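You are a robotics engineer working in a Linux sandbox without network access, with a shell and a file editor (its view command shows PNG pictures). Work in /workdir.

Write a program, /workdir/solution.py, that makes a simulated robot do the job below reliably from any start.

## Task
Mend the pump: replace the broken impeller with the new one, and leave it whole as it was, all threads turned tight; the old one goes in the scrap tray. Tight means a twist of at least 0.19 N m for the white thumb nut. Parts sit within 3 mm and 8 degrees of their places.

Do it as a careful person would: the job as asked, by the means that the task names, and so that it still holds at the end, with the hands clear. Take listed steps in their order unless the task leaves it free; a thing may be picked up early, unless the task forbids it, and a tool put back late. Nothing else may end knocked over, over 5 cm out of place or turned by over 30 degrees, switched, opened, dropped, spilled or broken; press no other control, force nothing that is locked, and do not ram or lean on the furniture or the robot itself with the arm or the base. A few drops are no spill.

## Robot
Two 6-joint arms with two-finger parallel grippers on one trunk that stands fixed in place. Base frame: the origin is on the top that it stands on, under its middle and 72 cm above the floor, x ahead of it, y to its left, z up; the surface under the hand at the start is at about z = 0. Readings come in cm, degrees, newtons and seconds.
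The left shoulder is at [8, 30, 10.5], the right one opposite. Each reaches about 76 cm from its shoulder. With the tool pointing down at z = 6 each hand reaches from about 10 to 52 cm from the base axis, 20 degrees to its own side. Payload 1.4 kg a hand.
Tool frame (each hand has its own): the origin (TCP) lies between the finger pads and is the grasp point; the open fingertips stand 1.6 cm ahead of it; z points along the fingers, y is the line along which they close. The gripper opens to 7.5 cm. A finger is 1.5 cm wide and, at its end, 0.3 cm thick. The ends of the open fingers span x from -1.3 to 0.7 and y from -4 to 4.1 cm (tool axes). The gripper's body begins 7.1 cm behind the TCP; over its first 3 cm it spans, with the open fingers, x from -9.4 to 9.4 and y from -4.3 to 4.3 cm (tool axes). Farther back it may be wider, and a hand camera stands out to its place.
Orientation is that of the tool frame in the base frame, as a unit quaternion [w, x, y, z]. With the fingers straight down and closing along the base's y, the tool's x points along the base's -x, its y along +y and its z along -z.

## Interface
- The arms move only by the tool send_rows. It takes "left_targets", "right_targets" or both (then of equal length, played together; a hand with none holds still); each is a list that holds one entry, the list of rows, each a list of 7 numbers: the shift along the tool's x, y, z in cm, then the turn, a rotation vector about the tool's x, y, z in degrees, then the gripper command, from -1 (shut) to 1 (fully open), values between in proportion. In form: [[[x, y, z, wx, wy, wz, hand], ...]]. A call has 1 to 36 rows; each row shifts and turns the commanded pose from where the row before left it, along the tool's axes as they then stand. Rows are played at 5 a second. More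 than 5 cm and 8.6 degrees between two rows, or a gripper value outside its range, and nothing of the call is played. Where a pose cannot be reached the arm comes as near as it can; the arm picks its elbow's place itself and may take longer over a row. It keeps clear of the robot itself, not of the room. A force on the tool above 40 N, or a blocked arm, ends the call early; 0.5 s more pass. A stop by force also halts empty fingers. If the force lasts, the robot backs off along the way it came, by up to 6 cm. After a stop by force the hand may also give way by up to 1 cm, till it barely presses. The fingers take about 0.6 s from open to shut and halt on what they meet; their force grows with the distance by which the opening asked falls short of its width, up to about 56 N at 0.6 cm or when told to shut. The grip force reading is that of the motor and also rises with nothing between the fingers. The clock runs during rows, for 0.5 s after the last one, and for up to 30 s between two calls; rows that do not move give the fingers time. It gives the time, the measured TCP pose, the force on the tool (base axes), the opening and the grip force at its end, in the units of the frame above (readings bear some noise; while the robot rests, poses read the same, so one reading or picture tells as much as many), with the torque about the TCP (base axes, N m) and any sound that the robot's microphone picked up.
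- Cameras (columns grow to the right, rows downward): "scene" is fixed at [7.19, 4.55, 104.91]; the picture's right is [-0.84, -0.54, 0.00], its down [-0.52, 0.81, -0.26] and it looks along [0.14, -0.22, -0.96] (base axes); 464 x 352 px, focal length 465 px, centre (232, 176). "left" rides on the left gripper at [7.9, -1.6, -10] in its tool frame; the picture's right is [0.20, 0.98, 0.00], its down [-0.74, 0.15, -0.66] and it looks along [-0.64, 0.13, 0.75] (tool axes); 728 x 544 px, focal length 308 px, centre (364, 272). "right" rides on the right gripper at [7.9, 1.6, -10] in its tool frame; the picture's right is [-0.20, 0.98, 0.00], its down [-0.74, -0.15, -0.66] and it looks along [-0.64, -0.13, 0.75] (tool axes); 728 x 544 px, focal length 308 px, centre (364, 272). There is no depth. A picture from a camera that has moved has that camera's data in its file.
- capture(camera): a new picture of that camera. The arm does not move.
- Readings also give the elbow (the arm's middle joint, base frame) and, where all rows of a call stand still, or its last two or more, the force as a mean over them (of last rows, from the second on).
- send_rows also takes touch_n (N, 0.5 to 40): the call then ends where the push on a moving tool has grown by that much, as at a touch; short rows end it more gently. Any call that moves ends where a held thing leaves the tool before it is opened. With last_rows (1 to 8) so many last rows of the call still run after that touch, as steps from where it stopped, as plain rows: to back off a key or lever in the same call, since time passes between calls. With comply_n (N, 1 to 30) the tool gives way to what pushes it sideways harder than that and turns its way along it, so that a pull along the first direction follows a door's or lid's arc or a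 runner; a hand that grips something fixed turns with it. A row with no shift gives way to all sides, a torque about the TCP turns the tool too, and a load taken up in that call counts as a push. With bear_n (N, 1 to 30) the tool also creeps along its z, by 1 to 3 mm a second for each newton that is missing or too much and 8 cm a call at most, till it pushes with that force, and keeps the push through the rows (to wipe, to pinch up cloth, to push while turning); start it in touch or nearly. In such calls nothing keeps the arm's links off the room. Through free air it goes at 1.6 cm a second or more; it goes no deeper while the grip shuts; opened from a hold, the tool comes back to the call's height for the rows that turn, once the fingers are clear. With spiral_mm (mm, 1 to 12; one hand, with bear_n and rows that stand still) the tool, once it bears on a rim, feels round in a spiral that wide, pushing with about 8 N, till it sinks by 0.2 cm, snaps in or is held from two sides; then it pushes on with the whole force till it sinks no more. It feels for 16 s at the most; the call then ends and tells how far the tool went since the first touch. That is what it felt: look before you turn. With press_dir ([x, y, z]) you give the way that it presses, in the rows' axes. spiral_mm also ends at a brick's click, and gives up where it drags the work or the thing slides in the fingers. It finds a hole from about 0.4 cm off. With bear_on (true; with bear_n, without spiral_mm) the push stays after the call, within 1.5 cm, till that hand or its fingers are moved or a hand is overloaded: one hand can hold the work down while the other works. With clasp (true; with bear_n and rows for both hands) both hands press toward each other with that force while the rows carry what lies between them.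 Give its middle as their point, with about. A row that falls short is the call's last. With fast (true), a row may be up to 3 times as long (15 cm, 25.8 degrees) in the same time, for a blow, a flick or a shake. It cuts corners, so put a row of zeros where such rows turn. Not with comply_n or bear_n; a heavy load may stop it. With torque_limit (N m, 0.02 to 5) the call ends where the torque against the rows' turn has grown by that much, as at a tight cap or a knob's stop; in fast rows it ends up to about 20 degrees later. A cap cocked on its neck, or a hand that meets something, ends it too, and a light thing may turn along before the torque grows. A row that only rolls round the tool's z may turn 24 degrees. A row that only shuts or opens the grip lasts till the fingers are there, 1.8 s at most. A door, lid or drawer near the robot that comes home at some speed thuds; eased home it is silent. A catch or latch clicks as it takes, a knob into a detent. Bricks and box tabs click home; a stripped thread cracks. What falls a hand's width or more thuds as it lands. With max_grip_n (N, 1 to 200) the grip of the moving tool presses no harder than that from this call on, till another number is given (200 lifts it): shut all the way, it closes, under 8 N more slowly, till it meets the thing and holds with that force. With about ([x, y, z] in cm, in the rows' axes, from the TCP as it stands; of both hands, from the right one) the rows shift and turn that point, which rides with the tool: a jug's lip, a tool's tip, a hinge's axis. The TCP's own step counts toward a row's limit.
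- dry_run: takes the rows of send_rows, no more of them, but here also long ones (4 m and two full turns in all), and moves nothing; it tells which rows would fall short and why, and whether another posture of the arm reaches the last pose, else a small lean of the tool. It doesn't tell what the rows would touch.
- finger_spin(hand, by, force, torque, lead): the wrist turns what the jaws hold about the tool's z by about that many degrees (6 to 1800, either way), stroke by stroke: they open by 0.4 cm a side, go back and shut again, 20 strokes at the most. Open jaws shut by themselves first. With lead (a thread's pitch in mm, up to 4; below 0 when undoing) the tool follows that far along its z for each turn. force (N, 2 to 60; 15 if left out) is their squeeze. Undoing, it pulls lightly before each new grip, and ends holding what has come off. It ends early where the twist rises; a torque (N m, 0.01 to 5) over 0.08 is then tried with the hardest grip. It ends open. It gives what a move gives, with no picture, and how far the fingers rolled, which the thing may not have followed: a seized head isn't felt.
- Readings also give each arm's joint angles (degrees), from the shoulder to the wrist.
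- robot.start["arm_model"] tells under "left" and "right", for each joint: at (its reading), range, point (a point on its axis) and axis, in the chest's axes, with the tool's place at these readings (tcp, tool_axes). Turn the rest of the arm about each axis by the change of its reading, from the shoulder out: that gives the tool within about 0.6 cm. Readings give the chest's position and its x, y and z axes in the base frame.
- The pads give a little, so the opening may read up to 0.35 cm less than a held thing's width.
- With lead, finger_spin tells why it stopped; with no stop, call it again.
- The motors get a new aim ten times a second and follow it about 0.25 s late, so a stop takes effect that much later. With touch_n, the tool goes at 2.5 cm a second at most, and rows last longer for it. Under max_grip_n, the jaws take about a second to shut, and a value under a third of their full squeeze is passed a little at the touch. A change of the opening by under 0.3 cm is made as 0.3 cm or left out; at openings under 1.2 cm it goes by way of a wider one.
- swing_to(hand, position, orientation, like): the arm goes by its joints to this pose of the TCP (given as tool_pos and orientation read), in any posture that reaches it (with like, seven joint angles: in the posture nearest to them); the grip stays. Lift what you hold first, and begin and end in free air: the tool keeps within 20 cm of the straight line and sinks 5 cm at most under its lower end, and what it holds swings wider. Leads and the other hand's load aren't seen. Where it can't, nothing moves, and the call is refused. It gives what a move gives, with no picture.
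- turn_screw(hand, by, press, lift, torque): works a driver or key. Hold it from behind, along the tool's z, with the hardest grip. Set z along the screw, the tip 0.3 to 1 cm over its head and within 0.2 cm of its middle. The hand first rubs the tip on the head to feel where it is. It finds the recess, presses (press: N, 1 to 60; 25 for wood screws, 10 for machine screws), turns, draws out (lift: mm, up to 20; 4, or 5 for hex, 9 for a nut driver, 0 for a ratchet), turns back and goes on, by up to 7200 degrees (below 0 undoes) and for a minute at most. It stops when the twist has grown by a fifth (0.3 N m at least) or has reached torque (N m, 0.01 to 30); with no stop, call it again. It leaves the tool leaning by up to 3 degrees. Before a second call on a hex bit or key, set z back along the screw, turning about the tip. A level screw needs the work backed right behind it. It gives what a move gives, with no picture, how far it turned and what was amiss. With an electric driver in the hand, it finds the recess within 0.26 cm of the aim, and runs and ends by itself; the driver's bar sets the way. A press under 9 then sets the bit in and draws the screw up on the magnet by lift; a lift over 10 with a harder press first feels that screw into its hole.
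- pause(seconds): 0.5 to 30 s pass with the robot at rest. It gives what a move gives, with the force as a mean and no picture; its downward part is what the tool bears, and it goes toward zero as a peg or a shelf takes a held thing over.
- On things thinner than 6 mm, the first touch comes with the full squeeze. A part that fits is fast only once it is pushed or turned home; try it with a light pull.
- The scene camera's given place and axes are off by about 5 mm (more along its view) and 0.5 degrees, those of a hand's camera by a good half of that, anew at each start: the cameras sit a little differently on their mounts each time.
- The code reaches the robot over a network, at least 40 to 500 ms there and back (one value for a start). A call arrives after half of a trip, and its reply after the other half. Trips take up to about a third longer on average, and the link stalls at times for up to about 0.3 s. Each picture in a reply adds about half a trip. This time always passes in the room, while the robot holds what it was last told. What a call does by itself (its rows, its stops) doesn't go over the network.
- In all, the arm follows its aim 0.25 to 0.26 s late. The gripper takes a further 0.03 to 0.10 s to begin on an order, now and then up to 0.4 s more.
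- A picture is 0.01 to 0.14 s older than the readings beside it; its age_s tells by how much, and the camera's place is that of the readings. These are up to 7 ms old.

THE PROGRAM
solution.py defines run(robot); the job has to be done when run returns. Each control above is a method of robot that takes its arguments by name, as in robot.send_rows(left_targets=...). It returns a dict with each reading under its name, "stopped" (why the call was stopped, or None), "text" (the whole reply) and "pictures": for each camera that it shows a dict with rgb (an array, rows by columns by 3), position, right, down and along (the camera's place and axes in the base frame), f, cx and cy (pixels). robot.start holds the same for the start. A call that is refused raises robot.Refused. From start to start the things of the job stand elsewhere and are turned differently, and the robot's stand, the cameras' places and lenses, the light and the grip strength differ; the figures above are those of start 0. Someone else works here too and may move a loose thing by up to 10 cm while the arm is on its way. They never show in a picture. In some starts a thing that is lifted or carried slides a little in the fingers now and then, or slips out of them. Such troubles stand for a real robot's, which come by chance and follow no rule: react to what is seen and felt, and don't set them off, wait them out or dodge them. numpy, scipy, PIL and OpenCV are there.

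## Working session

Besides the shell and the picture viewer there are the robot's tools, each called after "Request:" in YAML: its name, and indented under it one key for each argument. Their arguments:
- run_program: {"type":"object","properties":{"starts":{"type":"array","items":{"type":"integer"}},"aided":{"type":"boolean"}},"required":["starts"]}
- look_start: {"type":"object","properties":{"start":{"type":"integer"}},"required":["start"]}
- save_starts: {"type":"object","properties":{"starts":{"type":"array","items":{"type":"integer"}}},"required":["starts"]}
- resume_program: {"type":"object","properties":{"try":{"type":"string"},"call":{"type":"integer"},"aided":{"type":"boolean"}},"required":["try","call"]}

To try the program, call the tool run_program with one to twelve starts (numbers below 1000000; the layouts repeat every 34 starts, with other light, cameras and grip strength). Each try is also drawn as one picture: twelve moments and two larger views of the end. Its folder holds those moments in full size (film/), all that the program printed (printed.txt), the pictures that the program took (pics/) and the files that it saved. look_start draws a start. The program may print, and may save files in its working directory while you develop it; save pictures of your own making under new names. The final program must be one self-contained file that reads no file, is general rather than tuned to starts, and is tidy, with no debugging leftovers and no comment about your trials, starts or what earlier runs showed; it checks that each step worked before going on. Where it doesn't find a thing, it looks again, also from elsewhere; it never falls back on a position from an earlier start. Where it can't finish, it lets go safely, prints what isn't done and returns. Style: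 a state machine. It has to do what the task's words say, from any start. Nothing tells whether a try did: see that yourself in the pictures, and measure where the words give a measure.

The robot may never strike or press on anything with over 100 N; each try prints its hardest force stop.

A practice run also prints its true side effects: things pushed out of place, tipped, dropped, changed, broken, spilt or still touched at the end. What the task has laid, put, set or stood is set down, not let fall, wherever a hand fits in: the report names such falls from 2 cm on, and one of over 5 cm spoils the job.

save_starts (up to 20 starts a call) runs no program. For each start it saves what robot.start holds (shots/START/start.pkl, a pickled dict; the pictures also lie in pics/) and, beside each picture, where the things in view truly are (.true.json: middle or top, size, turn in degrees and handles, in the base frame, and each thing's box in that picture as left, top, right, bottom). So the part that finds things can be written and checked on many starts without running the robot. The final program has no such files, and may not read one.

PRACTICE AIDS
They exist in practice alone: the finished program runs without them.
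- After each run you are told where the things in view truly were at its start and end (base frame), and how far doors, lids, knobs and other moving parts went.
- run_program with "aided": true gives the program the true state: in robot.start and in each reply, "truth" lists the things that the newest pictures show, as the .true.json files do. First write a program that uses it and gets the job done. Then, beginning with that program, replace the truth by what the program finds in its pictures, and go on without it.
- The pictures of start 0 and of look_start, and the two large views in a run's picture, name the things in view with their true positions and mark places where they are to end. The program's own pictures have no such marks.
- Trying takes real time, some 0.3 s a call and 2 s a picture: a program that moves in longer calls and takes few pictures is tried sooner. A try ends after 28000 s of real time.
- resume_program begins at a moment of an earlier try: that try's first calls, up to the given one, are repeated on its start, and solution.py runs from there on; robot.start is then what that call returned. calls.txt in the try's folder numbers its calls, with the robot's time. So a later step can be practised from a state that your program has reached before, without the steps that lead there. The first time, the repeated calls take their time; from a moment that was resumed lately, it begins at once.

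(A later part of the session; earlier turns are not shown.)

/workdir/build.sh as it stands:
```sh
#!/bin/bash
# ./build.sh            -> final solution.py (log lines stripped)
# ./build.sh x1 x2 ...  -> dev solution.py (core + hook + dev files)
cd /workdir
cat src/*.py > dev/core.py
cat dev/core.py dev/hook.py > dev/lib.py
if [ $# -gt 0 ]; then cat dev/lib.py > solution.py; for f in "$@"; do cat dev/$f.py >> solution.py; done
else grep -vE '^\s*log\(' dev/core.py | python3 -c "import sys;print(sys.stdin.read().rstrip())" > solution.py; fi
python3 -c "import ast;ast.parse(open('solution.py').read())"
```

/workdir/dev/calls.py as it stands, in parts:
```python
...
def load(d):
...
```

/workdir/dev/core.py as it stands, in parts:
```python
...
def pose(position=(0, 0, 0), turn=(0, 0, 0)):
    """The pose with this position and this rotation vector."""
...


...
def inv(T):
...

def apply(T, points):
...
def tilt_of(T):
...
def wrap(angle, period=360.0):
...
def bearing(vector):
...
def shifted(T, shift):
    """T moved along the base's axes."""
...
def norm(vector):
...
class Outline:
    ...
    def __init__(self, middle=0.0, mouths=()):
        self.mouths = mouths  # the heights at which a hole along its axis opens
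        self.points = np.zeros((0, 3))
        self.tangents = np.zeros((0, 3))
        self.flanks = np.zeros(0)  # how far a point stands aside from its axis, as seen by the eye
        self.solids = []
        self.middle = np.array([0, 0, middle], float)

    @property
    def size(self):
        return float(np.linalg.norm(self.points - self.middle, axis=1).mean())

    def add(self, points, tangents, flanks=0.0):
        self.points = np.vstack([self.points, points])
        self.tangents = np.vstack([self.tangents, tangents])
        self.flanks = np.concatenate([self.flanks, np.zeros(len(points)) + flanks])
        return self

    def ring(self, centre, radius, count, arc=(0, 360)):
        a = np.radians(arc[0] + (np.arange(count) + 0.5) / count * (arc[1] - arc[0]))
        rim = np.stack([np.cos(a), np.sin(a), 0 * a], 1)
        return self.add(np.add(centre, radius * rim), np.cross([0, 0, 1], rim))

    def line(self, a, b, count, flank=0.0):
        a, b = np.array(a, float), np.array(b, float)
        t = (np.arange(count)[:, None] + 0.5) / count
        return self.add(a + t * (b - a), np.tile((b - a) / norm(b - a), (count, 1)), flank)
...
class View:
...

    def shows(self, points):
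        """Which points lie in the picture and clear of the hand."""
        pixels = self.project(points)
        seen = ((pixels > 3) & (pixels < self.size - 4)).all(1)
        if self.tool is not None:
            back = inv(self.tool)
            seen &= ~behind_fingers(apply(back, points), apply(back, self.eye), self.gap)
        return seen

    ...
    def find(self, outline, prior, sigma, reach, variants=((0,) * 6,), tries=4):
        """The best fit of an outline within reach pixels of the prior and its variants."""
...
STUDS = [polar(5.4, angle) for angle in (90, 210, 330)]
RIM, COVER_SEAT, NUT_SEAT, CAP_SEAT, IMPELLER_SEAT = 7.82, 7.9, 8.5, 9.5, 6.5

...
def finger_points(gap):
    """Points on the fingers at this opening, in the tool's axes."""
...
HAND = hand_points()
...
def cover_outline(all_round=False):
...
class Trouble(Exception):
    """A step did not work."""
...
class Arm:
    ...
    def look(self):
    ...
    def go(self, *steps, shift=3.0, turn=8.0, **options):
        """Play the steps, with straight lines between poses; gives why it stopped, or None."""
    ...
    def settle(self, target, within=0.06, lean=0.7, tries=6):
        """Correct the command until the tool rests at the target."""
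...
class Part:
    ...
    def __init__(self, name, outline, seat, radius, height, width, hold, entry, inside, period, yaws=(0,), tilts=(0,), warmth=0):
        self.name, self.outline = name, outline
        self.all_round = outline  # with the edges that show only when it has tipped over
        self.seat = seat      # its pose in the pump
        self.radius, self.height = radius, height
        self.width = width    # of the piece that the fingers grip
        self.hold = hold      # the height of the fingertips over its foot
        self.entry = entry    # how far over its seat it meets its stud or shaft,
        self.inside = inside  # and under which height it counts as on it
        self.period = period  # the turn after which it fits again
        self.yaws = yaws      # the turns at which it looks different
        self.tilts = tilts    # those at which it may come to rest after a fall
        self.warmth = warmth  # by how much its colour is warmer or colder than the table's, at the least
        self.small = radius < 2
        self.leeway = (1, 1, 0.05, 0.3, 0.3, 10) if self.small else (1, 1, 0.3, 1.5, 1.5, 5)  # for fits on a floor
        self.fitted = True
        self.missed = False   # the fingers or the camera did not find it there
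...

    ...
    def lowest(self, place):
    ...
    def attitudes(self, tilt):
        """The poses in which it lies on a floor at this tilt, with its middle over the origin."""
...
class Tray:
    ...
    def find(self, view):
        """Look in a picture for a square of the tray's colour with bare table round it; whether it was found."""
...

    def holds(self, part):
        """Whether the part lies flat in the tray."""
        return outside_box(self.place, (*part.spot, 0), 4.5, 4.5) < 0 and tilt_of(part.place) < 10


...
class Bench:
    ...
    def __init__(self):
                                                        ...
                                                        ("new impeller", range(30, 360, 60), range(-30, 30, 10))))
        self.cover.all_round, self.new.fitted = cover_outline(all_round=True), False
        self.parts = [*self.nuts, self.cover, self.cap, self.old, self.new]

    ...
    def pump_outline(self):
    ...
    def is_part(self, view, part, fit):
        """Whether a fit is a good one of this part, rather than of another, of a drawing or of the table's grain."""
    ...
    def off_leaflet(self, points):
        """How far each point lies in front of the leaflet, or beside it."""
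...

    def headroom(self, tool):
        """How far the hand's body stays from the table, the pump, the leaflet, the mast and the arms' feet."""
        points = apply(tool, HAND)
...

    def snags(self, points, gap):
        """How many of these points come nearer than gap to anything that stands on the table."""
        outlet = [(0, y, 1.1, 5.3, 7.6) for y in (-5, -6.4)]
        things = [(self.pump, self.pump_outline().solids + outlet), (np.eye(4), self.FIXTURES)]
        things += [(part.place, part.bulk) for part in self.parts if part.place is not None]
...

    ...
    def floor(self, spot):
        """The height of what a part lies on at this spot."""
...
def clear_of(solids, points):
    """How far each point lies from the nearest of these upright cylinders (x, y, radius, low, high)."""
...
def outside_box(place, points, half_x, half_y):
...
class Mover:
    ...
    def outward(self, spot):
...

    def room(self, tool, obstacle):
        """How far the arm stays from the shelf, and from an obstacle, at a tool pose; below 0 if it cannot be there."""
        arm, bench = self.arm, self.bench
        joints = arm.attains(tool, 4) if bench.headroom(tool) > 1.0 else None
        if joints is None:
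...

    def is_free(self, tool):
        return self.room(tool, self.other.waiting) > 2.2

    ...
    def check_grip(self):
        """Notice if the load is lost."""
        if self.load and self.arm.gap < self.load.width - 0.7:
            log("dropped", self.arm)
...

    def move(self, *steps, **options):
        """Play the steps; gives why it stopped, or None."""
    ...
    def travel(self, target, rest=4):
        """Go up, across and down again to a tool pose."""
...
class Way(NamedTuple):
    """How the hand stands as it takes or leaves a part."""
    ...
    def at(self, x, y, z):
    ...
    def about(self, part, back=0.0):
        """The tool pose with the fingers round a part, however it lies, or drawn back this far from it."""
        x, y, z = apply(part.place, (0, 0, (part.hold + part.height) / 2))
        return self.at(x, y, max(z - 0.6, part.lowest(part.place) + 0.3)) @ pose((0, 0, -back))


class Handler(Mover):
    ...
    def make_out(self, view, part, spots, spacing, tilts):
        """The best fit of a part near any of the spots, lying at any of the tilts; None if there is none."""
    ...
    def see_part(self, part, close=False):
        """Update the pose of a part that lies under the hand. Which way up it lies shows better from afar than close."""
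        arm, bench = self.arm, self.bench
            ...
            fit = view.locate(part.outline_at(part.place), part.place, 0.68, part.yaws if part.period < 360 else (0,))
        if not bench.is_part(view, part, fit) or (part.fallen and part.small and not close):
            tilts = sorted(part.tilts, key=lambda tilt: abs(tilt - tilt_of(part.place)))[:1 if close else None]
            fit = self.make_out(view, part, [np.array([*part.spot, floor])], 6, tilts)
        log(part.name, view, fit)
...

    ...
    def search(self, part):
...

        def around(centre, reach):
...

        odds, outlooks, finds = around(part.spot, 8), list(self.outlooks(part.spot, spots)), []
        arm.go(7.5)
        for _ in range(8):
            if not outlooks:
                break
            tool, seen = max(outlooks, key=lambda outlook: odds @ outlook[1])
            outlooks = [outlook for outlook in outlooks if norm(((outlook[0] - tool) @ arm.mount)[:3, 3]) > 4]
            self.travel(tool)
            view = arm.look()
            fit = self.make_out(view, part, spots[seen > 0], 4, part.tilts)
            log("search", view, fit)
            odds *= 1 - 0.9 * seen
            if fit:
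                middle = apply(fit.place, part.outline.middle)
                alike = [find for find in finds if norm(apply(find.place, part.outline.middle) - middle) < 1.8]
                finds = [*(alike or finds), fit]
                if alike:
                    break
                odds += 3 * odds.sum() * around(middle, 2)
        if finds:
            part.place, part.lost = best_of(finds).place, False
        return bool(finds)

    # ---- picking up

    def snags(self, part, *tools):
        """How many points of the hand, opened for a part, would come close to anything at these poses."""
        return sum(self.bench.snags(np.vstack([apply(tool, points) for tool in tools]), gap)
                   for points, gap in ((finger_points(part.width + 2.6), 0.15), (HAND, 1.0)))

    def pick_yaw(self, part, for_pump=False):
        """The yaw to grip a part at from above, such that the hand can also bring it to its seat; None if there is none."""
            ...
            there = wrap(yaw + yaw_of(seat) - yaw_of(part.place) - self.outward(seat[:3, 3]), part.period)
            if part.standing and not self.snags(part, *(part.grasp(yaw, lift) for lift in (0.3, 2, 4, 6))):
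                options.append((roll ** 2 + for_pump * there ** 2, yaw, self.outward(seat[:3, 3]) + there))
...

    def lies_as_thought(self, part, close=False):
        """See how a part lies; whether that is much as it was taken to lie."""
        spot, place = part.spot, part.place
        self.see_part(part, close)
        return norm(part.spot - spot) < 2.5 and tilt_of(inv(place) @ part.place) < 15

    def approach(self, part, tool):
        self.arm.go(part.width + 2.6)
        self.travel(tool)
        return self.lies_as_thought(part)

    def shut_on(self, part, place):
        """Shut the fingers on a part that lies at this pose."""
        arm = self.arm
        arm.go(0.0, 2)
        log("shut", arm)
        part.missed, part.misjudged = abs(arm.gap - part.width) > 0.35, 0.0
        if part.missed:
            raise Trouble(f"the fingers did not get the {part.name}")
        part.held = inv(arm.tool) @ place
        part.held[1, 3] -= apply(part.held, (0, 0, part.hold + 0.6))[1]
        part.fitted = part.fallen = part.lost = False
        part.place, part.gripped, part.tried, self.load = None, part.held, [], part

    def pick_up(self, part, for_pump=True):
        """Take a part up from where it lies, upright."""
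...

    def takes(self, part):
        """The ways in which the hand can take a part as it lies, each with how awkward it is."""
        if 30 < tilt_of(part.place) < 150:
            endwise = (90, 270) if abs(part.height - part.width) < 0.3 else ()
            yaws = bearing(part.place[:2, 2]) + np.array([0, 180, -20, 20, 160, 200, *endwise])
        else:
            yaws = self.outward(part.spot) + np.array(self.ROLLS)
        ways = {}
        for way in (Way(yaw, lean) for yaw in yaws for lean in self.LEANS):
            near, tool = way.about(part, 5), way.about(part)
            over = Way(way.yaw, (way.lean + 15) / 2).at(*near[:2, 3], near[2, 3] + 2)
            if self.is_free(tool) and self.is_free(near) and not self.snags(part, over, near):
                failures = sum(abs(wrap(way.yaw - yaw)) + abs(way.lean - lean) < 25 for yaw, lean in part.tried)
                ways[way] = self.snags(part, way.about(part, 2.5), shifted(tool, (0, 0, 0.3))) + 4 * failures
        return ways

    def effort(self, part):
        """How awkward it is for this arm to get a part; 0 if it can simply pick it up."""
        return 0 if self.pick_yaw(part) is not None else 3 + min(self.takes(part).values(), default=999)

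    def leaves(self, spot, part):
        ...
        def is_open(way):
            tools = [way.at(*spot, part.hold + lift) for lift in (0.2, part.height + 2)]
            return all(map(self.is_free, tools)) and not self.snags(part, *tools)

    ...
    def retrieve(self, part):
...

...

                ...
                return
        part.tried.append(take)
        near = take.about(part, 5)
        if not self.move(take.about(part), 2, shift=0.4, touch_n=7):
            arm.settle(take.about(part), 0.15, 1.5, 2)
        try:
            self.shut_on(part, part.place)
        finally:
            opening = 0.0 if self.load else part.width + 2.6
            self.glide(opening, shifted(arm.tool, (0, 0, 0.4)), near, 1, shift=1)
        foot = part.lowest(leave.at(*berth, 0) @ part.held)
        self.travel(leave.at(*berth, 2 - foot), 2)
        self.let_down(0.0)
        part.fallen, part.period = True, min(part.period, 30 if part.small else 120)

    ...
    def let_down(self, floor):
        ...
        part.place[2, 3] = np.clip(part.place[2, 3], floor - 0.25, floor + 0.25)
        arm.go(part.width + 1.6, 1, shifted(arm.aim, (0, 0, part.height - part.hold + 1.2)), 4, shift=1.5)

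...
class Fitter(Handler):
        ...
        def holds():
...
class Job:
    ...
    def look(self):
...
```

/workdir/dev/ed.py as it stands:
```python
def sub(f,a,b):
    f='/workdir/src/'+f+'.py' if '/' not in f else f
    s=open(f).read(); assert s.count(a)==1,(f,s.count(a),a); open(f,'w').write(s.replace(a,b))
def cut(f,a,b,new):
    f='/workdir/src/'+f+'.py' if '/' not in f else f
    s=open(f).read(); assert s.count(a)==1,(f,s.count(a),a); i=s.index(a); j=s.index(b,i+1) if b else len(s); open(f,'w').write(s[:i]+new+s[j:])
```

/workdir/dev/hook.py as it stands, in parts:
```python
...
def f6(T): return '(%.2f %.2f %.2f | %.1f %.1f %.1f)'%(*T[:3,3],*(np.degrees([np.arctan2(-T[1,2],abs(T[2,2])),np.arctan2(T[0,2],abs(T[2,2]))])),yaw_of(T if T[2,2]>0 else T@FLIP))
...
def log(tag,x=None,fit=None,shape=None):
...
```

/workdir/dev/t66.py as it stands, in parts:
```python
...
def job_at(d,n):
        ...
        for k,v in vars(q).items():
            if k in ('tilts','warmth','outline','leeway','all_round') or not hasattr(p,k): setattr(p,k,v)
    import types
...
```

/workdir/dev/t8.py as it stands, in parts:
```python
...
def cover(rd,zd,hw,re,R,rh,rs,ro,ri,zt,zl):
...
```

```bash
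cd /workdir && n=$(grep -n "DROP ('old" runs/033_start450/log.txt | cut -d: -f1); sed -n "$n,\$p" runs/033_start450/log.txt | grep -v '^==' | head -44 | cut -c1-250; echo; n=$(grep -n "DROP ('cap" runs/033_start455/log.txt | cut -d: -f1); sed -n "$n,\$p" runs/033_start455/log.txt | grep -v '^==' | head -12 | cut -c1-250
```

```text
DROP ('old impeller', 'out', 6) (25.89 14.94 14.83 | 0.7 -0.1 -36.5)
  #171 t=540.8 dropped (25.89 14.94 14.83 | 0.7 -0.1 -36.5) lag=[ 0.41  0.03 -0.29] F=[0.6 0.  0.5] Tz=-0.03 gap=0.0   | nut[27.2,15.2,9.2]y-25t0
scrap_old_impeller: the old impeller slipped out of the fingers
  #175   made out [(0.48, 0.5, 127, array([26.1,  2.9])), (0.46, 0.5, 25, array([40.7,  0.2])), (0.46, 0.5, 128, array([26.3,  2.8])), (0.45, 0.5, 131, array([26.1,  2.7])), (0.44, 0.5, 131, array([26.1,  2.7])), (0.44, 0.5, 131, array([26.1,  2.7]))
  #175 see search 0.61 n=89 (26.07 2.91 2.88 | -50.9 -24.5 134.8) | 
  #177   made out [(0.58, 0.5, 134, array([-0.7, -1.1])), (0.54, 0.5, 135, array([ 19.6, -15. ])), (0.38, 0.5, 131, array([-0.9, -2.3])), (0.35, 0.5, 131, array([-2.2, -0.5])), (0.31, 0.5, 132, array([-1. , -0.1])), (0.31, 0.5, 132, array([-2.4, -0.3
  #177 pic search
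  #179   made out [(0.67, 0.5, 129, array([ 30.2, -12.5])), (0.67, 0.5, 129, array([ 30.4, -12.7])), (0.67, 0.5, 129, array([ 30.1, -12.6])), (0.64, 0.5, 129, array([ 28.7, -15.9])), (0.64, 0.5, 129, array([ 28.6, -16. ])), (0.62, 0.5, 129, array([ 2
  #179 see search 0.55 n=96 (42.77 0.08 2.56 | -28.1 -45.7 -177.2) | 
  #181   made out [(0.69, 0.5, 135, array([49. ,  5.1])), (0.68, 0.5, 135, array([49. ,  4.7])), (0.67, 0.5, 135, array([49. ,  6.4])), (0.65, 0.5, 131, array([52.3, 20.8])), (0.64, 0.5, 134, array([47.7, 28.5])), (0.64, 0.5, 134, array([47.7, 28.4])
  #181 pic search
  #183   made out [(0.72, 0.5, 123, array([50.6,  1.3])), (0.7, 0.5, 123, array([50.6,  0.3])), (0.54, 0.5, 132, array([29.5, -2.8])), (0.53, 0.5, 134, array([29.2, -4.7])), (0.38, 0.5, 130, array([30.1, -8.9])), (0.36, 0.5, 130, array([39.5,  1.2]))
  #183 pic search
  #185   made out [(0.69, 0.5, 134, array([49.1,  6.7])), (0.67, 0.5, 134, array([49.1,  7.4])), (0.64, 0.5, 134, array([49.1,  4.7])), (0.64, 0.5, 134, array([49.1,  4.7])), (0.64, 0.5, 134, array([49.1,  4.7])), (0.63, 0.5, 131, array([52.4, 19.7])
  #185 pic search
  #187   made out [(0.72, 0.5, 139, array([48.6, 16.8])), (0.63, 0.5, 135, array([51.6, 19.3])), (0.62, 0.5, 135, array([51.5, 19.3])), (0.57, 0.5, 135, array([51.9, 19.2])), (0.57, 0.5, 135, array([52. , 19.5])), (0.47, 0.5, 126, array([41.1,  0.3])
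  #187 pic search
  #189   made out [(0.67, 0.5, 141, array([ 3.8, 12.1])), (0.65, 0.5, 141, array([ 3.7, 12. ])), (0.65, 0.5, 141, array([ 3.6, 12.1])), (0.51, 0.5, 125, array([16.4, 15.6])), (0.47, 0.5, 133, array([-1.1, -2.1])), (0.43, 0.5, 132, array([ 3.4, 13.5])
  #189 pic search
  #189 retrieve (290, -3, 14, -91, -28, 523, array([39., 17.]))
  #192 see old impeller 0.78 n=79 (26.00 2.71 2.89 | -49.0 -16.4 129.5) | 
  #194 t=637.3 shut (24.94 5.85 3.48 | 19.8 6.9 -69.8) lag=[ 0.32 -0.69 -0.29] F=[ 1.2 -1.1  5.3] Tz=-0.01 gap=0.0   | 
scrap_old_impeller: the fingers did not get the old impeller
  #197 retrieve (264, -3, np.int64(17), -91, -28, 617, array([39., 17.]))
  #200 see old impeller 0.71 n=75 (26.33 2.12 2.84 | -48.3 -17.9 130.9) | 
  #202 t=657.4 shut (26.45 4.23 2.19 | 18.0 -4.4 -95.9) lag=[-0.28 -0.11 -0.89] F=[-2.3 -2.7 17.4] Tz=0.0 gap=1.44   | 
scrap_old_impeller: the left arm was stopped: stopped in row 5 (left hand): the force on the tool passed its limit at 69 N (the readings are from after the stop); the commanded pose is now the measured one
  #206 see load 0.56 n=54 (39.98 14.78 4.94 | -22.6 -30.3 159.3) | 
  #206 slid (0.17, 0.41, array([-0.53, -0.61, -0.03,  3.73, -0.56, -2.41]))
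  #207 t=672.4 touch (38.96 16.85 2.66 | -0.1 0.0 -62.2) lag=[0. 0. 0.] F=[ 1.7 -0.4  3.4] Tz=-0.01 gap=1.08 stopped in row 10 (left hand): the force on the tool changed by as muc {'stops so far': '1, the hardest at 69 N'} | 
  #208 t=674.0 touch (39.06 16.81 2.67 | -0.1 0.0 -62.1) lag=[0. 0. 0.] F=[-4.   1.5 -1.6] Tz=-0.01 gap=1.08 stopped in row 3 (left hand): the force on the tool changed by as much {'stops so far': '1, the hardest at 69 N'} | 
  #209 t=675.8 touch (39.05 16.75 2.66 | -0.0 0.1 -62.2) lag=[0. 0. 0.] F=[-0.1  1.   3.1] Tz=-0.03 gap=1.08 stopped in row 5 (left hand): the force on the tool changed by as much {'stops so far': '1, the hardest at 69 N'} | 
  #211   made out [(0.95, 0.5, 140, array([47.4, 13.4])), (0.54, 0.5, 125, array([40.4, 16.6])), (0.52, 0.5, 125, array([40.4, 16.6])), (0.48, 0.5, 117, array([42.2, 12. ])), (0.43, 0.5, 127, array([40.2, 16.7])), (0.34, 0.5, 131, array([38.1, 12.7])
  #211 see old impeller 0.67 n=83 (40.38 16.63 2.34 | 40.0 -48.7 -112.0) | 
  #211 retrieve (-124, -33, 7, -87, 42, 266, array([39., 20.]))
  #214 see old impeller 0.75 n=84 (40.22 16.81 2.42 | 39.3 -49.2 -113.0) | 
  #216 t=712.1 shut (39.18 16.33 0.95 | 43.5 -31.8 -122.5) lag=[-0.21 -0.14 -0.32] F=[-0.1  0.4  1.1] Tz=0.05 gap=0.0  {'stops so far': '1, the hardest at 69 N'} | 
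scrap_old_impeller: the fingers did not get the old impeller
  #219 retrieve (55, 12, np.int64(13), -87, -33, 472, array([39., 20.]))
  #222 see old impeller 0.80 n=79 (41.81 19.83 2.18 | 35.3 -49.8 -114.8) | 
  #222 retrieve (51, 7, np.int64(13), 20, -38, 473, array([27.,  5.]))
  #225 see old impeller 0.72 n=83 (41.60 19.68 2.23 | 36.4 -50.6 -114.6) | 
  #227 t=764.2 shut (39.36 18.48 1.25 | -6.7 5.8 51.8) lag=[ 0.29 -0.03 -0.22] F=[-0.5 -0.2  5.3] Tz=-0.01 gap=0.21  {'stops so far': '1, the hardest at 69 N'} | 
scrap_old_impeller: the fingers did not get the old impeller

DROP ('cap', 'in', 9) (33.16 -4.27 13.30 | -0.2 -0.2 78.3)
  #248 t=720.5 dropped (33.16 -4.27 13.30 | -0.2 -0.2 78.3) lag=[ 0.07 -0.08 -0.1 ] F=[2.4 1.8 1.1] Tz=0.06 gap=0.0  {'heard': 'thud'} | 
fit_cap: the cap slipped out of the fingers
  #252   made out [(0.59, 0.5, 90, array([35.4, -6.3])), (0.5, 0.5, 90, array([36.4, -6.5])), (0.39, 0.5, 90, array([35.2, -7.4])), (0.34, 0.5, 90, array([ 28.3, -17.1])), (0.32, 0.5, 90, array([ 27.8, -15.7])), (0.33, 1.07, 180, array([35.7, -6.9]))
  #252 see search 0.74 n=54 (35.39 -6.33 0.74 | 90.0 90.0 -81.5) | cap[35.7,-6.7,0.8]y39t90
  #254   made out [(0.73, 0.5, 90, array([36.3, -7.4])), (0.73, 0.5, 90, array([36.3, -7.4])), (0.73, 0.5, 90, array([36.3, -7.4])), (0.37, 0.5, 0, array([35.9, -6.8])), (0.37, 0.5, 0, array([35.8, -6.8]))]
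  #254 see search 0.89 n=55 (36.28 -7.38 0.75 | -90.0 -90.0 158.9) | cap[35.7,-6.7,0.8]y39t90
fit_cap: the fingers do not get at the cap
fit_cap: the fingers do not get at the cap
fit_cap: the fingers do not get at the cap
fit_cap: the fingers do not get at the cap
fit_cap: the fingers do not get at the cap
```

```bash
cd /workdir && n=$(grep -n "DROP ('thumb" runs/033_start475/log.txt | cut -d: -f1); sed -n "$n,\$p" runs/033_start475/log.txt | grep -v '^==' | grep -v 'made out' | head -40 | cut -c1-230; echo; n=$(grep -n "right hand is held up" runs/033_start475/log.txt | head -1| cut -d: -f1); sed -n "$((n-10)),$((n+14))p" runs/033_start475/log.txt | cut -c1-250
```

```text
DROP ('thumb nut 3', 'in', 8) (28.84 -18.21 14.06 | -1.1 -0.4 10.0)
  #509 t=1241.1 dropped (28.84 -18.21 14.06 | -1.1 -0.4 10.0) lag=[ 0.13  0.21 -0.18] F=[-2.4 -1.2 -1.2] Tz=-0.01 gap=0.0  {'heard': 'thud'} | 
screw_on_nut: the thumb nut 3 slipped out of the fingers
  #513 pic search
  #515 pic search
  #517 pic search
  #519 pic search
  #521 pic search
  #523 pic search
  #525 see search 0.74 n=50 (39.67 -20.06 9.74 | -90.0 89.1 57.1) | 
  #527 see search 0.64 n=76 (32.48 -11.40 1.19 | -37.8 -5.7 67.4) | nut[32.5,-11.6,9.2]y-118t0
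  #527 retrieve (87, 22, 0, 7, 42, 70, array([24. , -2.5]))
  #530 pic thumb nut 3
  #534 t=1332.2 shut (39.77 -19.14 9.17 | 6.3 -0.5 87.2) lag=[ 0.05  0.43 -0.32] F=[-0.6 -0.9  0.7] Tz=-0.01 gap=0.0   | 
put_in_order: the fingers did not get the thumb nut 3
  #539 pic search
  #541 pic search
  #543 pic search
  #545 pic search
  #547 see search 0.72 n=58 (31.55 -12.65 9.12 | 0.0 -0.0 57.1) | nut[32.5,-11.6,9.2]y-118t0
  #549 pic search
  #551 see search 0.60 n=78 (32.71 -21.02 9.51 | 4.4 38.0 -35.7) | 
  #553 pic search
  #553 retrieve (34, 17, np.int64(0), 7, 17, 0, array([24. , -2.5]))
  #556 pic thumb nut 3
  #559 t=1409.3 shut (31.14 -12.77 9.36 | 0.6 -1.0 34.0) lag=[ 0.51  0.25 -0.13] F=[-0.1  0.5  3.7] Tz=-0.01 gap=0.0   | nut[32.5,-11.6,9.3]y-118t0
put_in_order: the fingers did not get the thumb nut 3
  #564 pic search
  #566 pic search
  #568 pic search
  #570 pic search
  #572 pic search
  #574 pic search
  #576 pic search
  #578 pic search
  #585 fingers (0.94, array([ 0.26, -0.11, -0.28]))
  #588 see search 0.62 n=86 (35.98 -17.08 10.04 | 89.9 -89.9 -175.1) | body[35.8,-15.9,5.2]y-83t0 new[35.8,-16.0,8.0]y-141t0 cover[36.9,-15.8,10.0]y-83t0 cap[35.8,-15.9,10.3]y-82t0
  #590 pic search
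  #592 pic search
  #594 pic search

  #326 lined (array([-0.08, -0.05,  1.62,  0.03,  0.48,  0.39]), 778.3)
  #329 see load 0.79 n=39 (41.22 -15.44 9.55 | -0.7 -0.0 72.0) | nut[41.2,-15.3,10.3]y-54t1
  #329   firm (0.63, 0.67, array([-0.02,  0.03, -0.07,  0.01, -0.01,  0.  ]))
  #329 see pump 0.84 n=200 (35.79 -16.10 -0.09 | 0.1 0.2 -83.7) | body[35.7,-16.1,5.2]y-84t0 new[35.7,-16.1,8.0]y-141t0 cover[36.8,-16.0,10.0]y-84t0 cap[35.7,-16.1,10.3]y-83t0
  #329 lined (array([ 0.1 , -0.  ,  1.14, -0.27,  0.65,  0.35]), 781.9)
  #331 sunk (array([-0.19, -0.02,  0.82,  0.04,  1.15,  0.07]), array([3.5, 1.4, 7.2]))
  #332 t=787.5 press (41.19 -15.72 9.63 | -1.5 0.2 81.3) lag=[-0.24  0.31 -0.21] F=[3.1 1.  5.6] Tz=-0.01 gap=2.31   | nut[41.1,-15.5,9.9]y-53t9
  #332 height 0.82
  #333 t=804.5 press (41.17 -15.55 9.51 | -4.5 1.3 80.7) lag=[ 0.05  0.08 -0.29] F=[-6.6 -2.6  9.8] Tz=0.02 gap=2.31  {'the right tool went since the first touch': [0.03, 0.14, 0.01]} | nut[41.1,-15.4,9.9]y-54t6
  #333 height 0.7
screw_on_nut: the right hand is held up
== back_off #336 t=808.9
== put_in_order #337 t=811.7
  #338 trim [ 0.82 -1.34 -0.45  0.58  0.01 -0.22]
  #339 see load 0.70 n=61 (38.38 -29.36 2.94 | 2.7 30.9 -11.3) | nut[38.4,-29.5,2.5]y-136t5
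  #339 slid (0.49, 0.61, array([ 0.56,  0.17,  0.95,  1.77, 31.05,  0.41]))
  #340 t=820.6 touch (38.34 -29.67 0.52 | 0.8 0.2 -2.1) lag=[0. 0. 0.] F=[-3.8  0.5 -1. ] Tz=0.01 gap=2.35 stopped in row 15 (right hand): the force on the tool changed by as mu  | nut[38.3,-29.5,0.8]y-136t5
  #341 t=822.0 touch (38.39 -29.59 0.53 | 0.7 0.1 -2.0) lag=[0. 0. 0.] F=[-3.4 -0.3 -0.3] Tz=0.02 gap=2.35 stopped in row 4 (right hand): the force on the tool changed by as muc  | nut[38.4,-29.5,0.8]y-136t5
  #342 t=823.7 touch (38.38 -29.54 0.53 | 0.6 0.2 -1.9) lag=[0. 0. 0.] F=[-3.4 -0.1  0.3] Tz=0.0 gap=2.35 stopped in row 4 (right hand): the force on the tool changed by as muc  | nut[38.4,-29.5,0.8]y-136t5
  #344   made out [(0.67, 0.13, 0, array([ 38.5, -29.5])), (0.48, 1.08, 38, array([ 38.9, -29.7])), (0.47, 1.07, 38, array([ 38.8, -29.5])), (0.42, 0.93, 90, array([ 39.5, -29.6])), (0.42, 0.94, 90, array([ 39.4, -29.7])), (0.37, 1.08, 38, array([ 38
  #344 see thumb nut 1 0.85 n=60 (38.47 -29.55 0.07 | 0.0 -0.1 -11.3) | nut[38.5,-29.5,0.8]y-136t0
== screw_on_nut #344 t=826.2
  #347   made out [(0.69, 0.1, 0, array([ 38.4, -29.6])), (0.54, 1.06, 38, array([ 38.9, -29.6])), (0.53, 1.07, 38, array([ 38.9, -29.6])), (0.51, 1.08, 38, array([ 38.9, -29.4])), (0.44, 1.12, 90, array([ 39.3, -29.5])), (0.42, 1.13, 90, array([ 39.
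  #347 see thumb nut 1 0.83 n=60 (38.44 -29.57 0.05 | 0.0 0.0 -11.3) | nut[38.5,-29.5,0.8]y-136t0
  #349 see thumb nut 1 0.83 n=60 (38.41 -29.64 0.04 | 0.0 -0.0 -11.3) | nut[38.5,-29.5,0.8]y-136t0
```

```bash
cd /workdir && python3 dev/calls.py runs/033_start450 193 204 | cut -c1-260; cat > dev/t75.py <<'EOF'
import sys; sys.path.insert(0,'dev')
from t69 import *
job=job_at('runs/033_start455',260); b=job.bench; p=b.cap; w=job.main
print(f6(p.place),bearing(p.place[:2,2]),w.outward(p.spot),norm(p.spot-w.arm.base),apply(inv(b.pump),(*p.spot,0)))
for yaw in range(-70,151,10):
    row=''
    for lean in w.LEANS:
        way=Way(yaw,lean); near,tool=way.about(p,5),way.about(p); over=Way(way.yaw,(way.lean+15)/2).at(*near[:2,3],near[2,3]+2)
        row+= 'h' if b.headroom(tool)<=1 else 'H' if b.headroom(near)<=1 else 'r' if not w.is_free(tool) else 'R' if not w.is_free(near) else 's' if w.snags(p,over,near) else '.'
    print(yaw,row)
EOF
python3 dev/t75.py; grep -h "retrieve\|see search\|DROP" runs/033_start4{71,62}/log.txt | cut -c1-160 | head -24
```

```text
193 635.2 l 15 {'touch_n': 7} [24.65, 3.69, 5.01] [ 57.2  22.4  94.9  62.8  91.9 -11.6] [-1.3, 1.6, -0.2] 4.26 stopped in row 10 (left hand): the force on the tool changed {"left joints allow a turn about the tool's z of": [110.0, -130.0]}
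194 637.3 l 3 {} [24.32, 4.34, 5.25] [ 57.2  22.2  95.   64.5  92.2 -11.6] [1.2, -1.1, 5.3] 0.0  {"left joints allow a turn about the tool's z of": [110.0, -130.0]}
195 639.8 l 6 {} [25.14, 2.95, 7.47] [ 57.   22.2  89.3  67.4  91.4 -11.7] [-0.7, 2.0, -1.1] 4.23  {"left joints allow a turn about the tool's z of": [110.0, -130.0]}
196 641.1 l 1 {} [25.11, 2.96, 7.49] [ 56.9  22.2  89.3  67.4  91.3 -11.6] [1.0, -2.8, -0.1] 5.73  {"left joints allow a turn about the tool's z of": [110.0, -130.0]}
197 644.4 l 12 {'touch_n': 15} [25.19, 2.89, 12.03] [ 56.9  21.7  79.6  77.5  91.4 -11.7] [-0.1, 0.1, -1.5] 5.73  {"left joints allow a turn about the tool's z of": [110.0, -130.0]}
198 647.7 l 1 {} [25.18, 2.91, 12.11] [ 56.9  21.5  79.6  77.5  91.4 -11.7] [2.3, -4.3, 1.1] 4.23  {"left joints allow a turn about the tool's z of": [110.0, -130.0]}
199 651.2 l 13 {'fast': True} [24.79, 2.77, 7.35] [ 60.6  19.5  93.3  65.2  91.8 -34.6] [-1.6, 2.8, -0.7] 4.23  {"left joints allow a turn about the tool's z of": [80.0, -160.0]}
201 655.7 l 15 {'touch_n': 7} [25.39, 2.58, 3.26] [ 60.5  22.6  98.8  56.6  93.1 -34.5] [0.1, 0.4, -0.7] 4.23 stopped in row 14 (left hand): the force on the tool changed {"left joints allow a turn about the tool's z of": [80.0, -160.0]}
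202 657.4 l 3 {} [25.6, 2.75, 4.15] [ 60.6  21.4  98.3  57.6  94.1 -34.7] [-2.3, -2.7, 17.4] 1.44  {"left joints allow a turn about the tool's z of": [80.0, -160.0]}
203 659.1 l 8 {} [25.53, 3.0, 4.84] [ 60.7  20.9  97.6  59.3  94.5 -34.4] [1.0, -3.4, 10.2] 1.08 stopped in row 5 (left hand): the force on the tool passed i {"left joints allow a turn about the tool's z of": [80.0, -160.0], 'stops so far': '1, the hardest at 
204 664.3 l 21 {'touch_n': 15} [25.74, 2.75, 13.71] [ 60.6  19.3  79.4  78.4  94.5 -34.5] [-1.3, 1.8, -1.4] 1.08  {"left joints allow a turn about the tool's z of": [80.0, -160.0], 'stops so far': '1, the hardest at 69 N'}
(36.28 -7.38 0.75 | -90.0 -90.0 158.9) 128.88435732165462 37.90543897236611 37.773529724360436 [-3.6   9.38  0.  ]
-70 hhhhhhhhhhhhhhhhh
-60 hhhhhhhhhhhhhhhhh
-50 hhhhhhhhhhhhhhhhh
-40 hhhhhhhhhhhhhhhhh
-30 hhhhhhhhhhhhhhhhh
-20 hhhhhhhhhhhhhhhhh
-10 hhhhhhhhhhhhhhhhh
0 hhhhhhhhhhhhhhhhh
10 hhhhhhhhhhhhhhhhh
20 hhhhhhhhhhhhhhhhh
30 hhhhhhhhhhhhhhhhh
40 hhhhhhhhhhhhhhhhh
50 hhhhhhhhhhhhhhhhh
60 hhhrhhhhhhhhhhhhh
70 hrrrhhhhhhhhhhhhh
80 rrrhhhhhhhhhhhhhh
90 rhhhhhhhhhhhhhhhh
100 hhhhhhhhhhhhhhhhh
110 hhhhhhhhhhhhhhhhh
120 hhhhhhhhhhhhhhhhh
130 hhhhhhhhhhhhhhhhh
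140 hhhhhhhhhhhhhhhhh
150 hhhhhhhhhhhhhhhhh
DROP ('cover', 'out', 4) (26.00 -1.76 14.16 | 0.5 -0.6 63.8)
  #155 see search 0.77 n=253 (32.55 13.31 4.26 | 52.6 40.4 -21.6) | cover[33.1,11.5,3.5]y34t123
  #157 see search 0.75 n=271 (32.41 13.57 3.93 | 52.1 40.3 -25.5) | cover[33.1,11.5,3.5]y34t123
  #271 retrieve (-57, -38, 0, 70, 42, 45, array([ 37.5, -41.5]))
DROP ('thumb nut 3', 'out', 7) (25.29 -14.28 13.90 | -0.1 0.5 39.8)
  #140 see search 0.91 n=58 (29.30 -17.06 -0.10 | 0.0 0.0 39.8) | nut[28.9,-16.8,0.8]y-24t180
  #142 see search 0.80 n=60 (29.19 -17.00 -0.29 | -0.0 -0.0 39.8) | nut[28.9,-16.8,0.8]y-24t180
DROP ('cover', 'in', 9) (28.83 -12.68 14.49 | 0.4 -0.6 38.0)
  #267 see search 0.98 n=207 (32.05 -11.11 0.32 | 3.3 4.8 174.7) | cover[31.9,-12.2,2.5]y174t6
  #269 see search 0.95 n=172 (32.11 -11.35 0.33 | 3.2 4.6 174.8) | cover[31.9,-12.2,2.5]y174t6
  #269 retrieve (136, 17, 0, -102, 12, 1, array([ 39., -37.]))
  #434 retrieve (89, 22, 0, 88, 22, 0, array([ 36., -31.]))
  #437 retrieve (-27, -33, 0, -72, 42, 107, array([ 36., -31.]))
  #440 retrieve (113, 22, 0, -72, 22, 0, array([ 36., -31.]))
  #443 retrieve (-27, -33, 0, -72, 42, 107, array([ 36., -31.]))
  #446 retrieve (113, 22, 0, -72, 22, 0, array([ 36., -31.]))
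  #449 retrieve (-27, -33, 0, -72, 42, 107, array([ 36., -31.]))
  #452 retrieve (113, 22, 0, -72, 22, 0, array([ 36., -31.]))
  #455 retrieve (-27, -33, 0, -72, 42, 107, array([ 36., -31.]))
  #458 retrieve (113, 22, 0, -72, 22, 0, array([ 36., -31.]))
  #461 retrieve (-27, -33, 0, -72, 42, 107, array([ 36., -31.]))
  #464 retrieve (113, 22, 0, -72, 22, 0, array([ 36., -31.]))
  #467 retrieve (-27, -33, 0, -72, 42, 107, array([ 36., -31.]))
  #472 retrieve (113, 22, 0, -72, 22, 0, array([ 36., -31.]))
```

```bash
cd /workdir && cat > /tmp/e7.py <<'EOF'
import sys; sys.path.insert(0,'dev')
from ed import *
# --- bench
sub('e_bench','''    @property
    def bulk(self):''','''    @property
    def handle(self):
        """The height along its axis, and the width, at which the fingers take it as it lies."""
        return self.rim if self.rim and not self.standing else ((self.hold + self.height) / 2, self.width)

    @property
    def narrowest(self):
        return min(self.width, self.height)

    @property
    def bulk(self):''')
sub('e_bench','''        self.seat = seat ''','''        self.rim = None           # where it is taken then, if not at its usual grip
        self.seat = seat ''')
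sub('e_bench','''        self.cover.all_round, self.new.fitted = cover_outline(all_round=True), False
''','''        self.cover.all_round = cover_outline(all_round=True)
        self.old.rim = self.new.rim = (0.3, 5.8)
        self.new.fitted = False
''')
cut('e_bench','    def headroom(self, tool):','    def snags(','''    def headroom(self, tool, closely=False):
        """How far the hand's body stays from the table, the leaflet, the fixtures and the pump, roughly or closely."""
        points = apply(tool, HAND)
        pump = [(0, 0, 2.0, 0, 12.1), (0, 0, 6.8, 0, 10), (0, 0, 8.8, 0, 7.5)]
        if closely:
            studs = [(*stud, 1.3 if nut.fitted else 0.5, 0, 10 if nut.fitted else 9.4) for stud, nut in zip(STUDS, self.nuts)]
            pump = self.pump_outline().solids + OUTLET + studs
        gaps = clear_of(pump, apply(inv(self.pump), points)), clear_of(self.FIXTURES, points), self.off_leaflet(points) - 0.5
        return float(min(np.min(gaps), points[:, 2].min()))

''')
sub('e_bench','''        outlet = [(0, y, 1.1, 5.3, 7.6) for y in (-5, -6.4)]
        things = [(self.pump, self.pump_outline().solids + outlet),''','''        things = [(self.pump, self.pump_outline().solids + OUTLET),''')
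sub('c_shapes','''RIM, COVER_SEAT''','''OUTLET = [(0, y, 1.1, 5.3, 7.6) for y in (-5, -6.4)]  # as upright cylinders: x, y, radius, low, high
RIM, COVER_SEAT''')
sub('e_bench','''    def holds(self, part):
        """Whether the part lies flat in the tray."""
        return outside_box(self.place, (*part.spot, 0), 4.5, 4.5) < 0 and tilt_of(part.place) < 10''','''    def holds(self, part):
        """Whether the part lies on the tray's floor."""
        return outside_box(self.place, (*part.spot, 0), 4.2, 4.2) < 0 and not 10 < tilt_of(part.place) < 115''')
# --- mover
sub('f1_mover','def room(self, tool, obstacle):','def room(self, tool, obstacle, closely=False):')
sub('f1_mover','bench.headroom(tool) > 1.0','bench.headroom(tool, closely) > (0.7 if closely else 1.0)')
sub('f1_mover','''    def is_free(self, tool):
        return self.room(tool, self.other.waiting) > 2.2''','''    def is_free(self, tool, closely=False):
        return self.room(tool, self.other.waiting, closely) > 2.2''')
sub('f1_mover','self.arm.gap < self.load.width - 0.7','self.arm.gap < self.load.narrowest - 0.7')
# --- handler
sub('f2_handler','''(0, 0, (part.hold + part.height) / 2))''','''(0, 0, part.handle[0]))''')
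sub('f2_handler','''        if not bench.is_part(view, part, fit) or (part.fallen and part.small and not close):
            tilts = sorted(part.tilts, key=lambda tilt: abs(tilt - tilt_of(part.place)))[:1 if close else None]
''','''        telling = not close and view.slant(apply(part.place, part.outline.middle)) > 18
        if not bench.is_part(view, part, fit) or (part.fallen and part.small and telling):
            tilts = sorted(part.tilts, key=lambda tilt: abs(tilt - tilt_of(part.place)))[:None if telling else 1]
''')
sub('f2_handler','''Which way up it lies shows better from afar than close."""''','''Which way up it lies shows only from afar, at a slant."""''')
sub('b_vision','''    def shows(self, points):''','''    def slant(self, point):
        """The angle between the line of sight to a point and the vertical."""
        sight = self.eye - point
        return bearing((sight[2], norm(sight[:2])))

    def shows(self, points):''')
cut('f2_handler','''        odds, outlooks, finds = around''','    # ---- picking up','''        odds, outlooks, finds = around(part.spot, 8), list(self.outlooks(part.spot, spots)), []
        arm.go(7.5)
        for count in range(11):
            if not outlooks or count >= 8 + 2 * len(finds):
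                break
            tool, seen = max(outlooks, key=lambda outlook: odds @ outlook[1])
            outlooks = [outlook for outlook in outlooks if norm(((outlook[0] - tool) @ arm.mount)[:3, 3]) > 4]
            self.travel(tool)
            view = arm.look()
            fit = self.make_out(view, part, spots[seen > 0], 4, part.tilts)
            log("search", view, fit)
            odds *= 1 - 0.9 * seen
            if fit:
                middle = apply(fit.place, part.outline.middle)
                finds.append((middle, view.slant(middle) > 18, fit))
                alike = [find for find in finds if norm(find[0] - middle) < 1.8]
                if len(alike) > 1:
                    part.place, part.lost = max(alike, key=lambda find: (find[1], find[2].support))[2].place, False
                    break
                odds += 3 * odds.sum() * around(middle, 2)
        return not part.lost

''')
sub('f2_handler','finger_points(part.width + 2.6)','finger_points(min(part.handle[1] + 2.6, 7.5))') if False else None
cut('f2_handler','    def snags(self, part, *tools):','    def pick_yaw','''    def snags(self, width, *tools):
        """How many points of the fingers, opened for this width, would come close to anything at these poses."""
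        points = finger_points(min(width + 2.6, 7.5))
        return self.bench.snags(np.vstack([apply(tool, points) for tool in tools]), 0.15)

''')
sub('f2_handler','self.snags(part, *(part.grasp','self.snags(part.width, *(part.grasp')
sub('f2_handler','''    def lies_as_thought(self, part, close=False):
        """See how a part lies; whether that is much as it was taken to lie."""
        spot, place = part.spot, part.place
        self.see_part(part, close)
        return norm(part.spot - spot) < 2.5 and tilt_of(inv(place) @ part.place) < 15

    def approach(self, part, tool):
        self.arm.go(part.width + 2.6)
        self.travel(tool)
        return self.lies_as_thought(part)

    def shut_on(self, part, place):
        """Shut the fingers on a part that lies at this pose."""
        arm = self.arm
        arm.go(0.0, 2)
        log("shut", arm)
        part.missed, part.misjudged = abs(arm.gap - part.width) > 0.35, 0.0
        if part.missed:
            raise Trouble(f"the fingers did not get the {part.name}")
        part.held = inv(arm.tool) @ place
        part.held[1, 3] -= apply(part.held, (0, 0, part.hold + 0.6))[1]
''','''    def approach(self, part, tool):
        """Look at a part from this pose; whether it lies much as it was taken to lie."""
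        spot, place = part.spot, part.place
        self.arm.go(part.handle[1] + 2.6)
        self.travel(tool)
        self.see_part(part)
        return norm(part.spot - spot) < 2.5 and tilt_of(inv(place) @ part.place) < 15

    def shut_on(self, part, place, anyhow=False):
        """Shut the fingers on a part that lies at this pose, by its usual grip or anyhow."""
        arm = self.arm
        arm.go(0.0, 2)
        log("shut", arm)
        part.missed = arm.gap < part.narrowest - 0.35 if anyhow else abs(arm.gap - part.width) > 0.35
        if part.missed:
            raise Trouble(f"the fingers did not get the {part.name}")
        part.held, part.misjudged = inv(arm.tool) @ place, 0.0
        part.held[1, 3] -= apply(part.held, (0, 0, part.handle[0] if anyhow else part.hold + 0.6))[1]
''')
cut('f2_handler','    def takes(self, part):','    def effort','''    def takes(self, part):
        """The ways in which the hand can take a part as it lies, each with how awkward it is."""
        yaws = {self.outward(part.spot) + roll: 0 for roll in range(-120, 121, 15)}
        if 30 < tilt_of(part.place) < 150:  # a small part turns to fit the fingers, any other is taken along its axis
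            turns = [turn for turn in range(0, 360, 15) if part.small or abs(wrap(turn, 180)) < 20]
            yaws = {bearing(part.place[:2, 2]) + turn: abs(wrap(turn, 180)) // 30 for turn in turns}
        ways, width = {}, part.handle[1]
        for way in (Way(yaw, lean) for yaw in yaws for lean in self.LEANS):
            near, tool = way.about(part, 5), way.about(part)
            over = Way(way.yaw, (way.lean + 15) / 2).at(*near[:2, 3], near[2, 3] + 2)
            if all(self.is_free(step, closely=True) for step in (tool, near, over)) and not self.snags(width, over, near):
                snags = self.snags(width, way.about(part, 2.5), shifted(tool, (0, 0, 0.3)))
                failures = sum(abs(wrap(way.yaw - yaw)) + abs(way.lean - lean) < 25 for yaw, lean in part.tried)
                if snags < 10:
                    ways[way] = snags + yaws[way.yaw] + 4 * failures
        return ways

''')
sub('f2_handler','not self.snags(part, *tools)','not self.snags(part.width, *tools)')
cut('f2_handler','''        part.tried.append(take)''','''        foot = part.lowest(leave''','''        part.tried.append(take)
        near, opening = take.about(part, 5), arm.gap
        if not self.move(take.about(part), 2, shift=0.4, touch_n=7):
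            arm.settle(take.about(part), 0.15, 1.5, 2)
        with suppress(Trouble):
            self.shut_on(part, part.place, anyhow=True)
        if self.load and self.move(shifted(arm.tool, (0, 0, 0.4)), near, 1, shift=0.5, touch_n=12):
            part.place, part.missed, self.load = arm.tool @ part.held, True, None
        if part.missed:
            part.lost = part.fallen = True
            self.move(float(opening), near, 1, shift=0.5)
            raise Trouble(f"the fingers did not get the {part.name}")
''')
sub('f2_handler','arm.go(part.width + 1.6, 1, shifted(arm.aim, (0, 0, part.height - part.hold + 1.2)), 4, shift=1.5)','arm.go(arm.gap + 1.7, 1, shifted(arm.aim, (0, 0, part.height - part.hold + 1.2)), 4, shift=1.5)')
EOF
python3 /tmp/e7.py && sed -i "s/'leeway','all_round')/'leeway','all_round','rim')/" dev/t66.py && ./build.sh xa && cat > dev/t76.py <<'EOF'
# coverage: where round the pump can a fallen small part be got at
import sys; sys.path.insert(0,'dev')
from t69 import *
s,n,k,tilt=sys.argv[1:5]
job=job_at('runs/033_start'+s,int(n)); b=job.bench; p=b.parts[int(k)]; w=job.main; p.place=b.pump; p.fitted=False
print(s,'pump',f6(b.pump),'cover',b.cover.fitted)
rng=np.random.default_rng(0); t=time.time()
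for x in np.arange(12,-12.1,-3):
    row=''
    for y in np.arange(12,-12.1,-3):
        spot=b.pump[:2,3]+(x,y); A=p.attitudes(int(tilt)); p.place=shifted(A[rng.integers(len(A))],(*spot,b.floor(spot)))
        q=apply(inv(b.pump),(*spot,0))
        if b.floor(spot)<1 and (norm(q[:2])<3.5 or outside_box(b.pump@pose((2.2,0,0)),(*spot,0),5.9,3.7)<0): row+='  #'; continue
        e=w.effort(p); e=e if e<900 else min(e,w.other.effort(p)); row+='%3s'%('-' if e>900 else int(e))
    print(row,flush=True)
print(time.time()-t)
EOF
(python3 dev/t76.py 455 260 4 90 > /tmp/o1 2>&1 & python3 dev/t76.py 443 320 0 180 > /tmp/o2 2>&1; wait); paste /tmp/o1 /tmp/o2
```

```text
455 pump (27.09 -11.79 -0.00 | 0.0 0.0 -81.2) cover False	443 pump (17.85 -5.94 0.04 | 0.0 0.0 -79.5) cover True
  3  3  3  3  3  4  3  3  3	  3  3  3  3  3  3  3  3  3
  3  3  3  3  6  6  5  3  4	  3  3  3  3  3  3  3  3  3
  3  5  8  4  4  3  3  3  3	  3  3  9  3  3  3  3  3  3
  3  8  3  #  5  #  #  5  3	  3  3  3  #  3  #  #  3  3
  3  4  3  6  7  6  #  5  3	  3  7  4  3  3  3  #  3  3
  3  5  4  #  5  # 12  7  3	  3  9  3  #  3  #  4  3  3
  3  4  3  4  3  4  7  3  3	  3  3  3  8  5  3  5  3  3
  3  3  3  3  4  3  3  3  3	  3  3  7 10  4  3  3  3  3
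  3  4  3  3  3  3  3  3  -	  3  3  -  -  7  3  3  3  -
104.21533846855164	70.44430994987488
```

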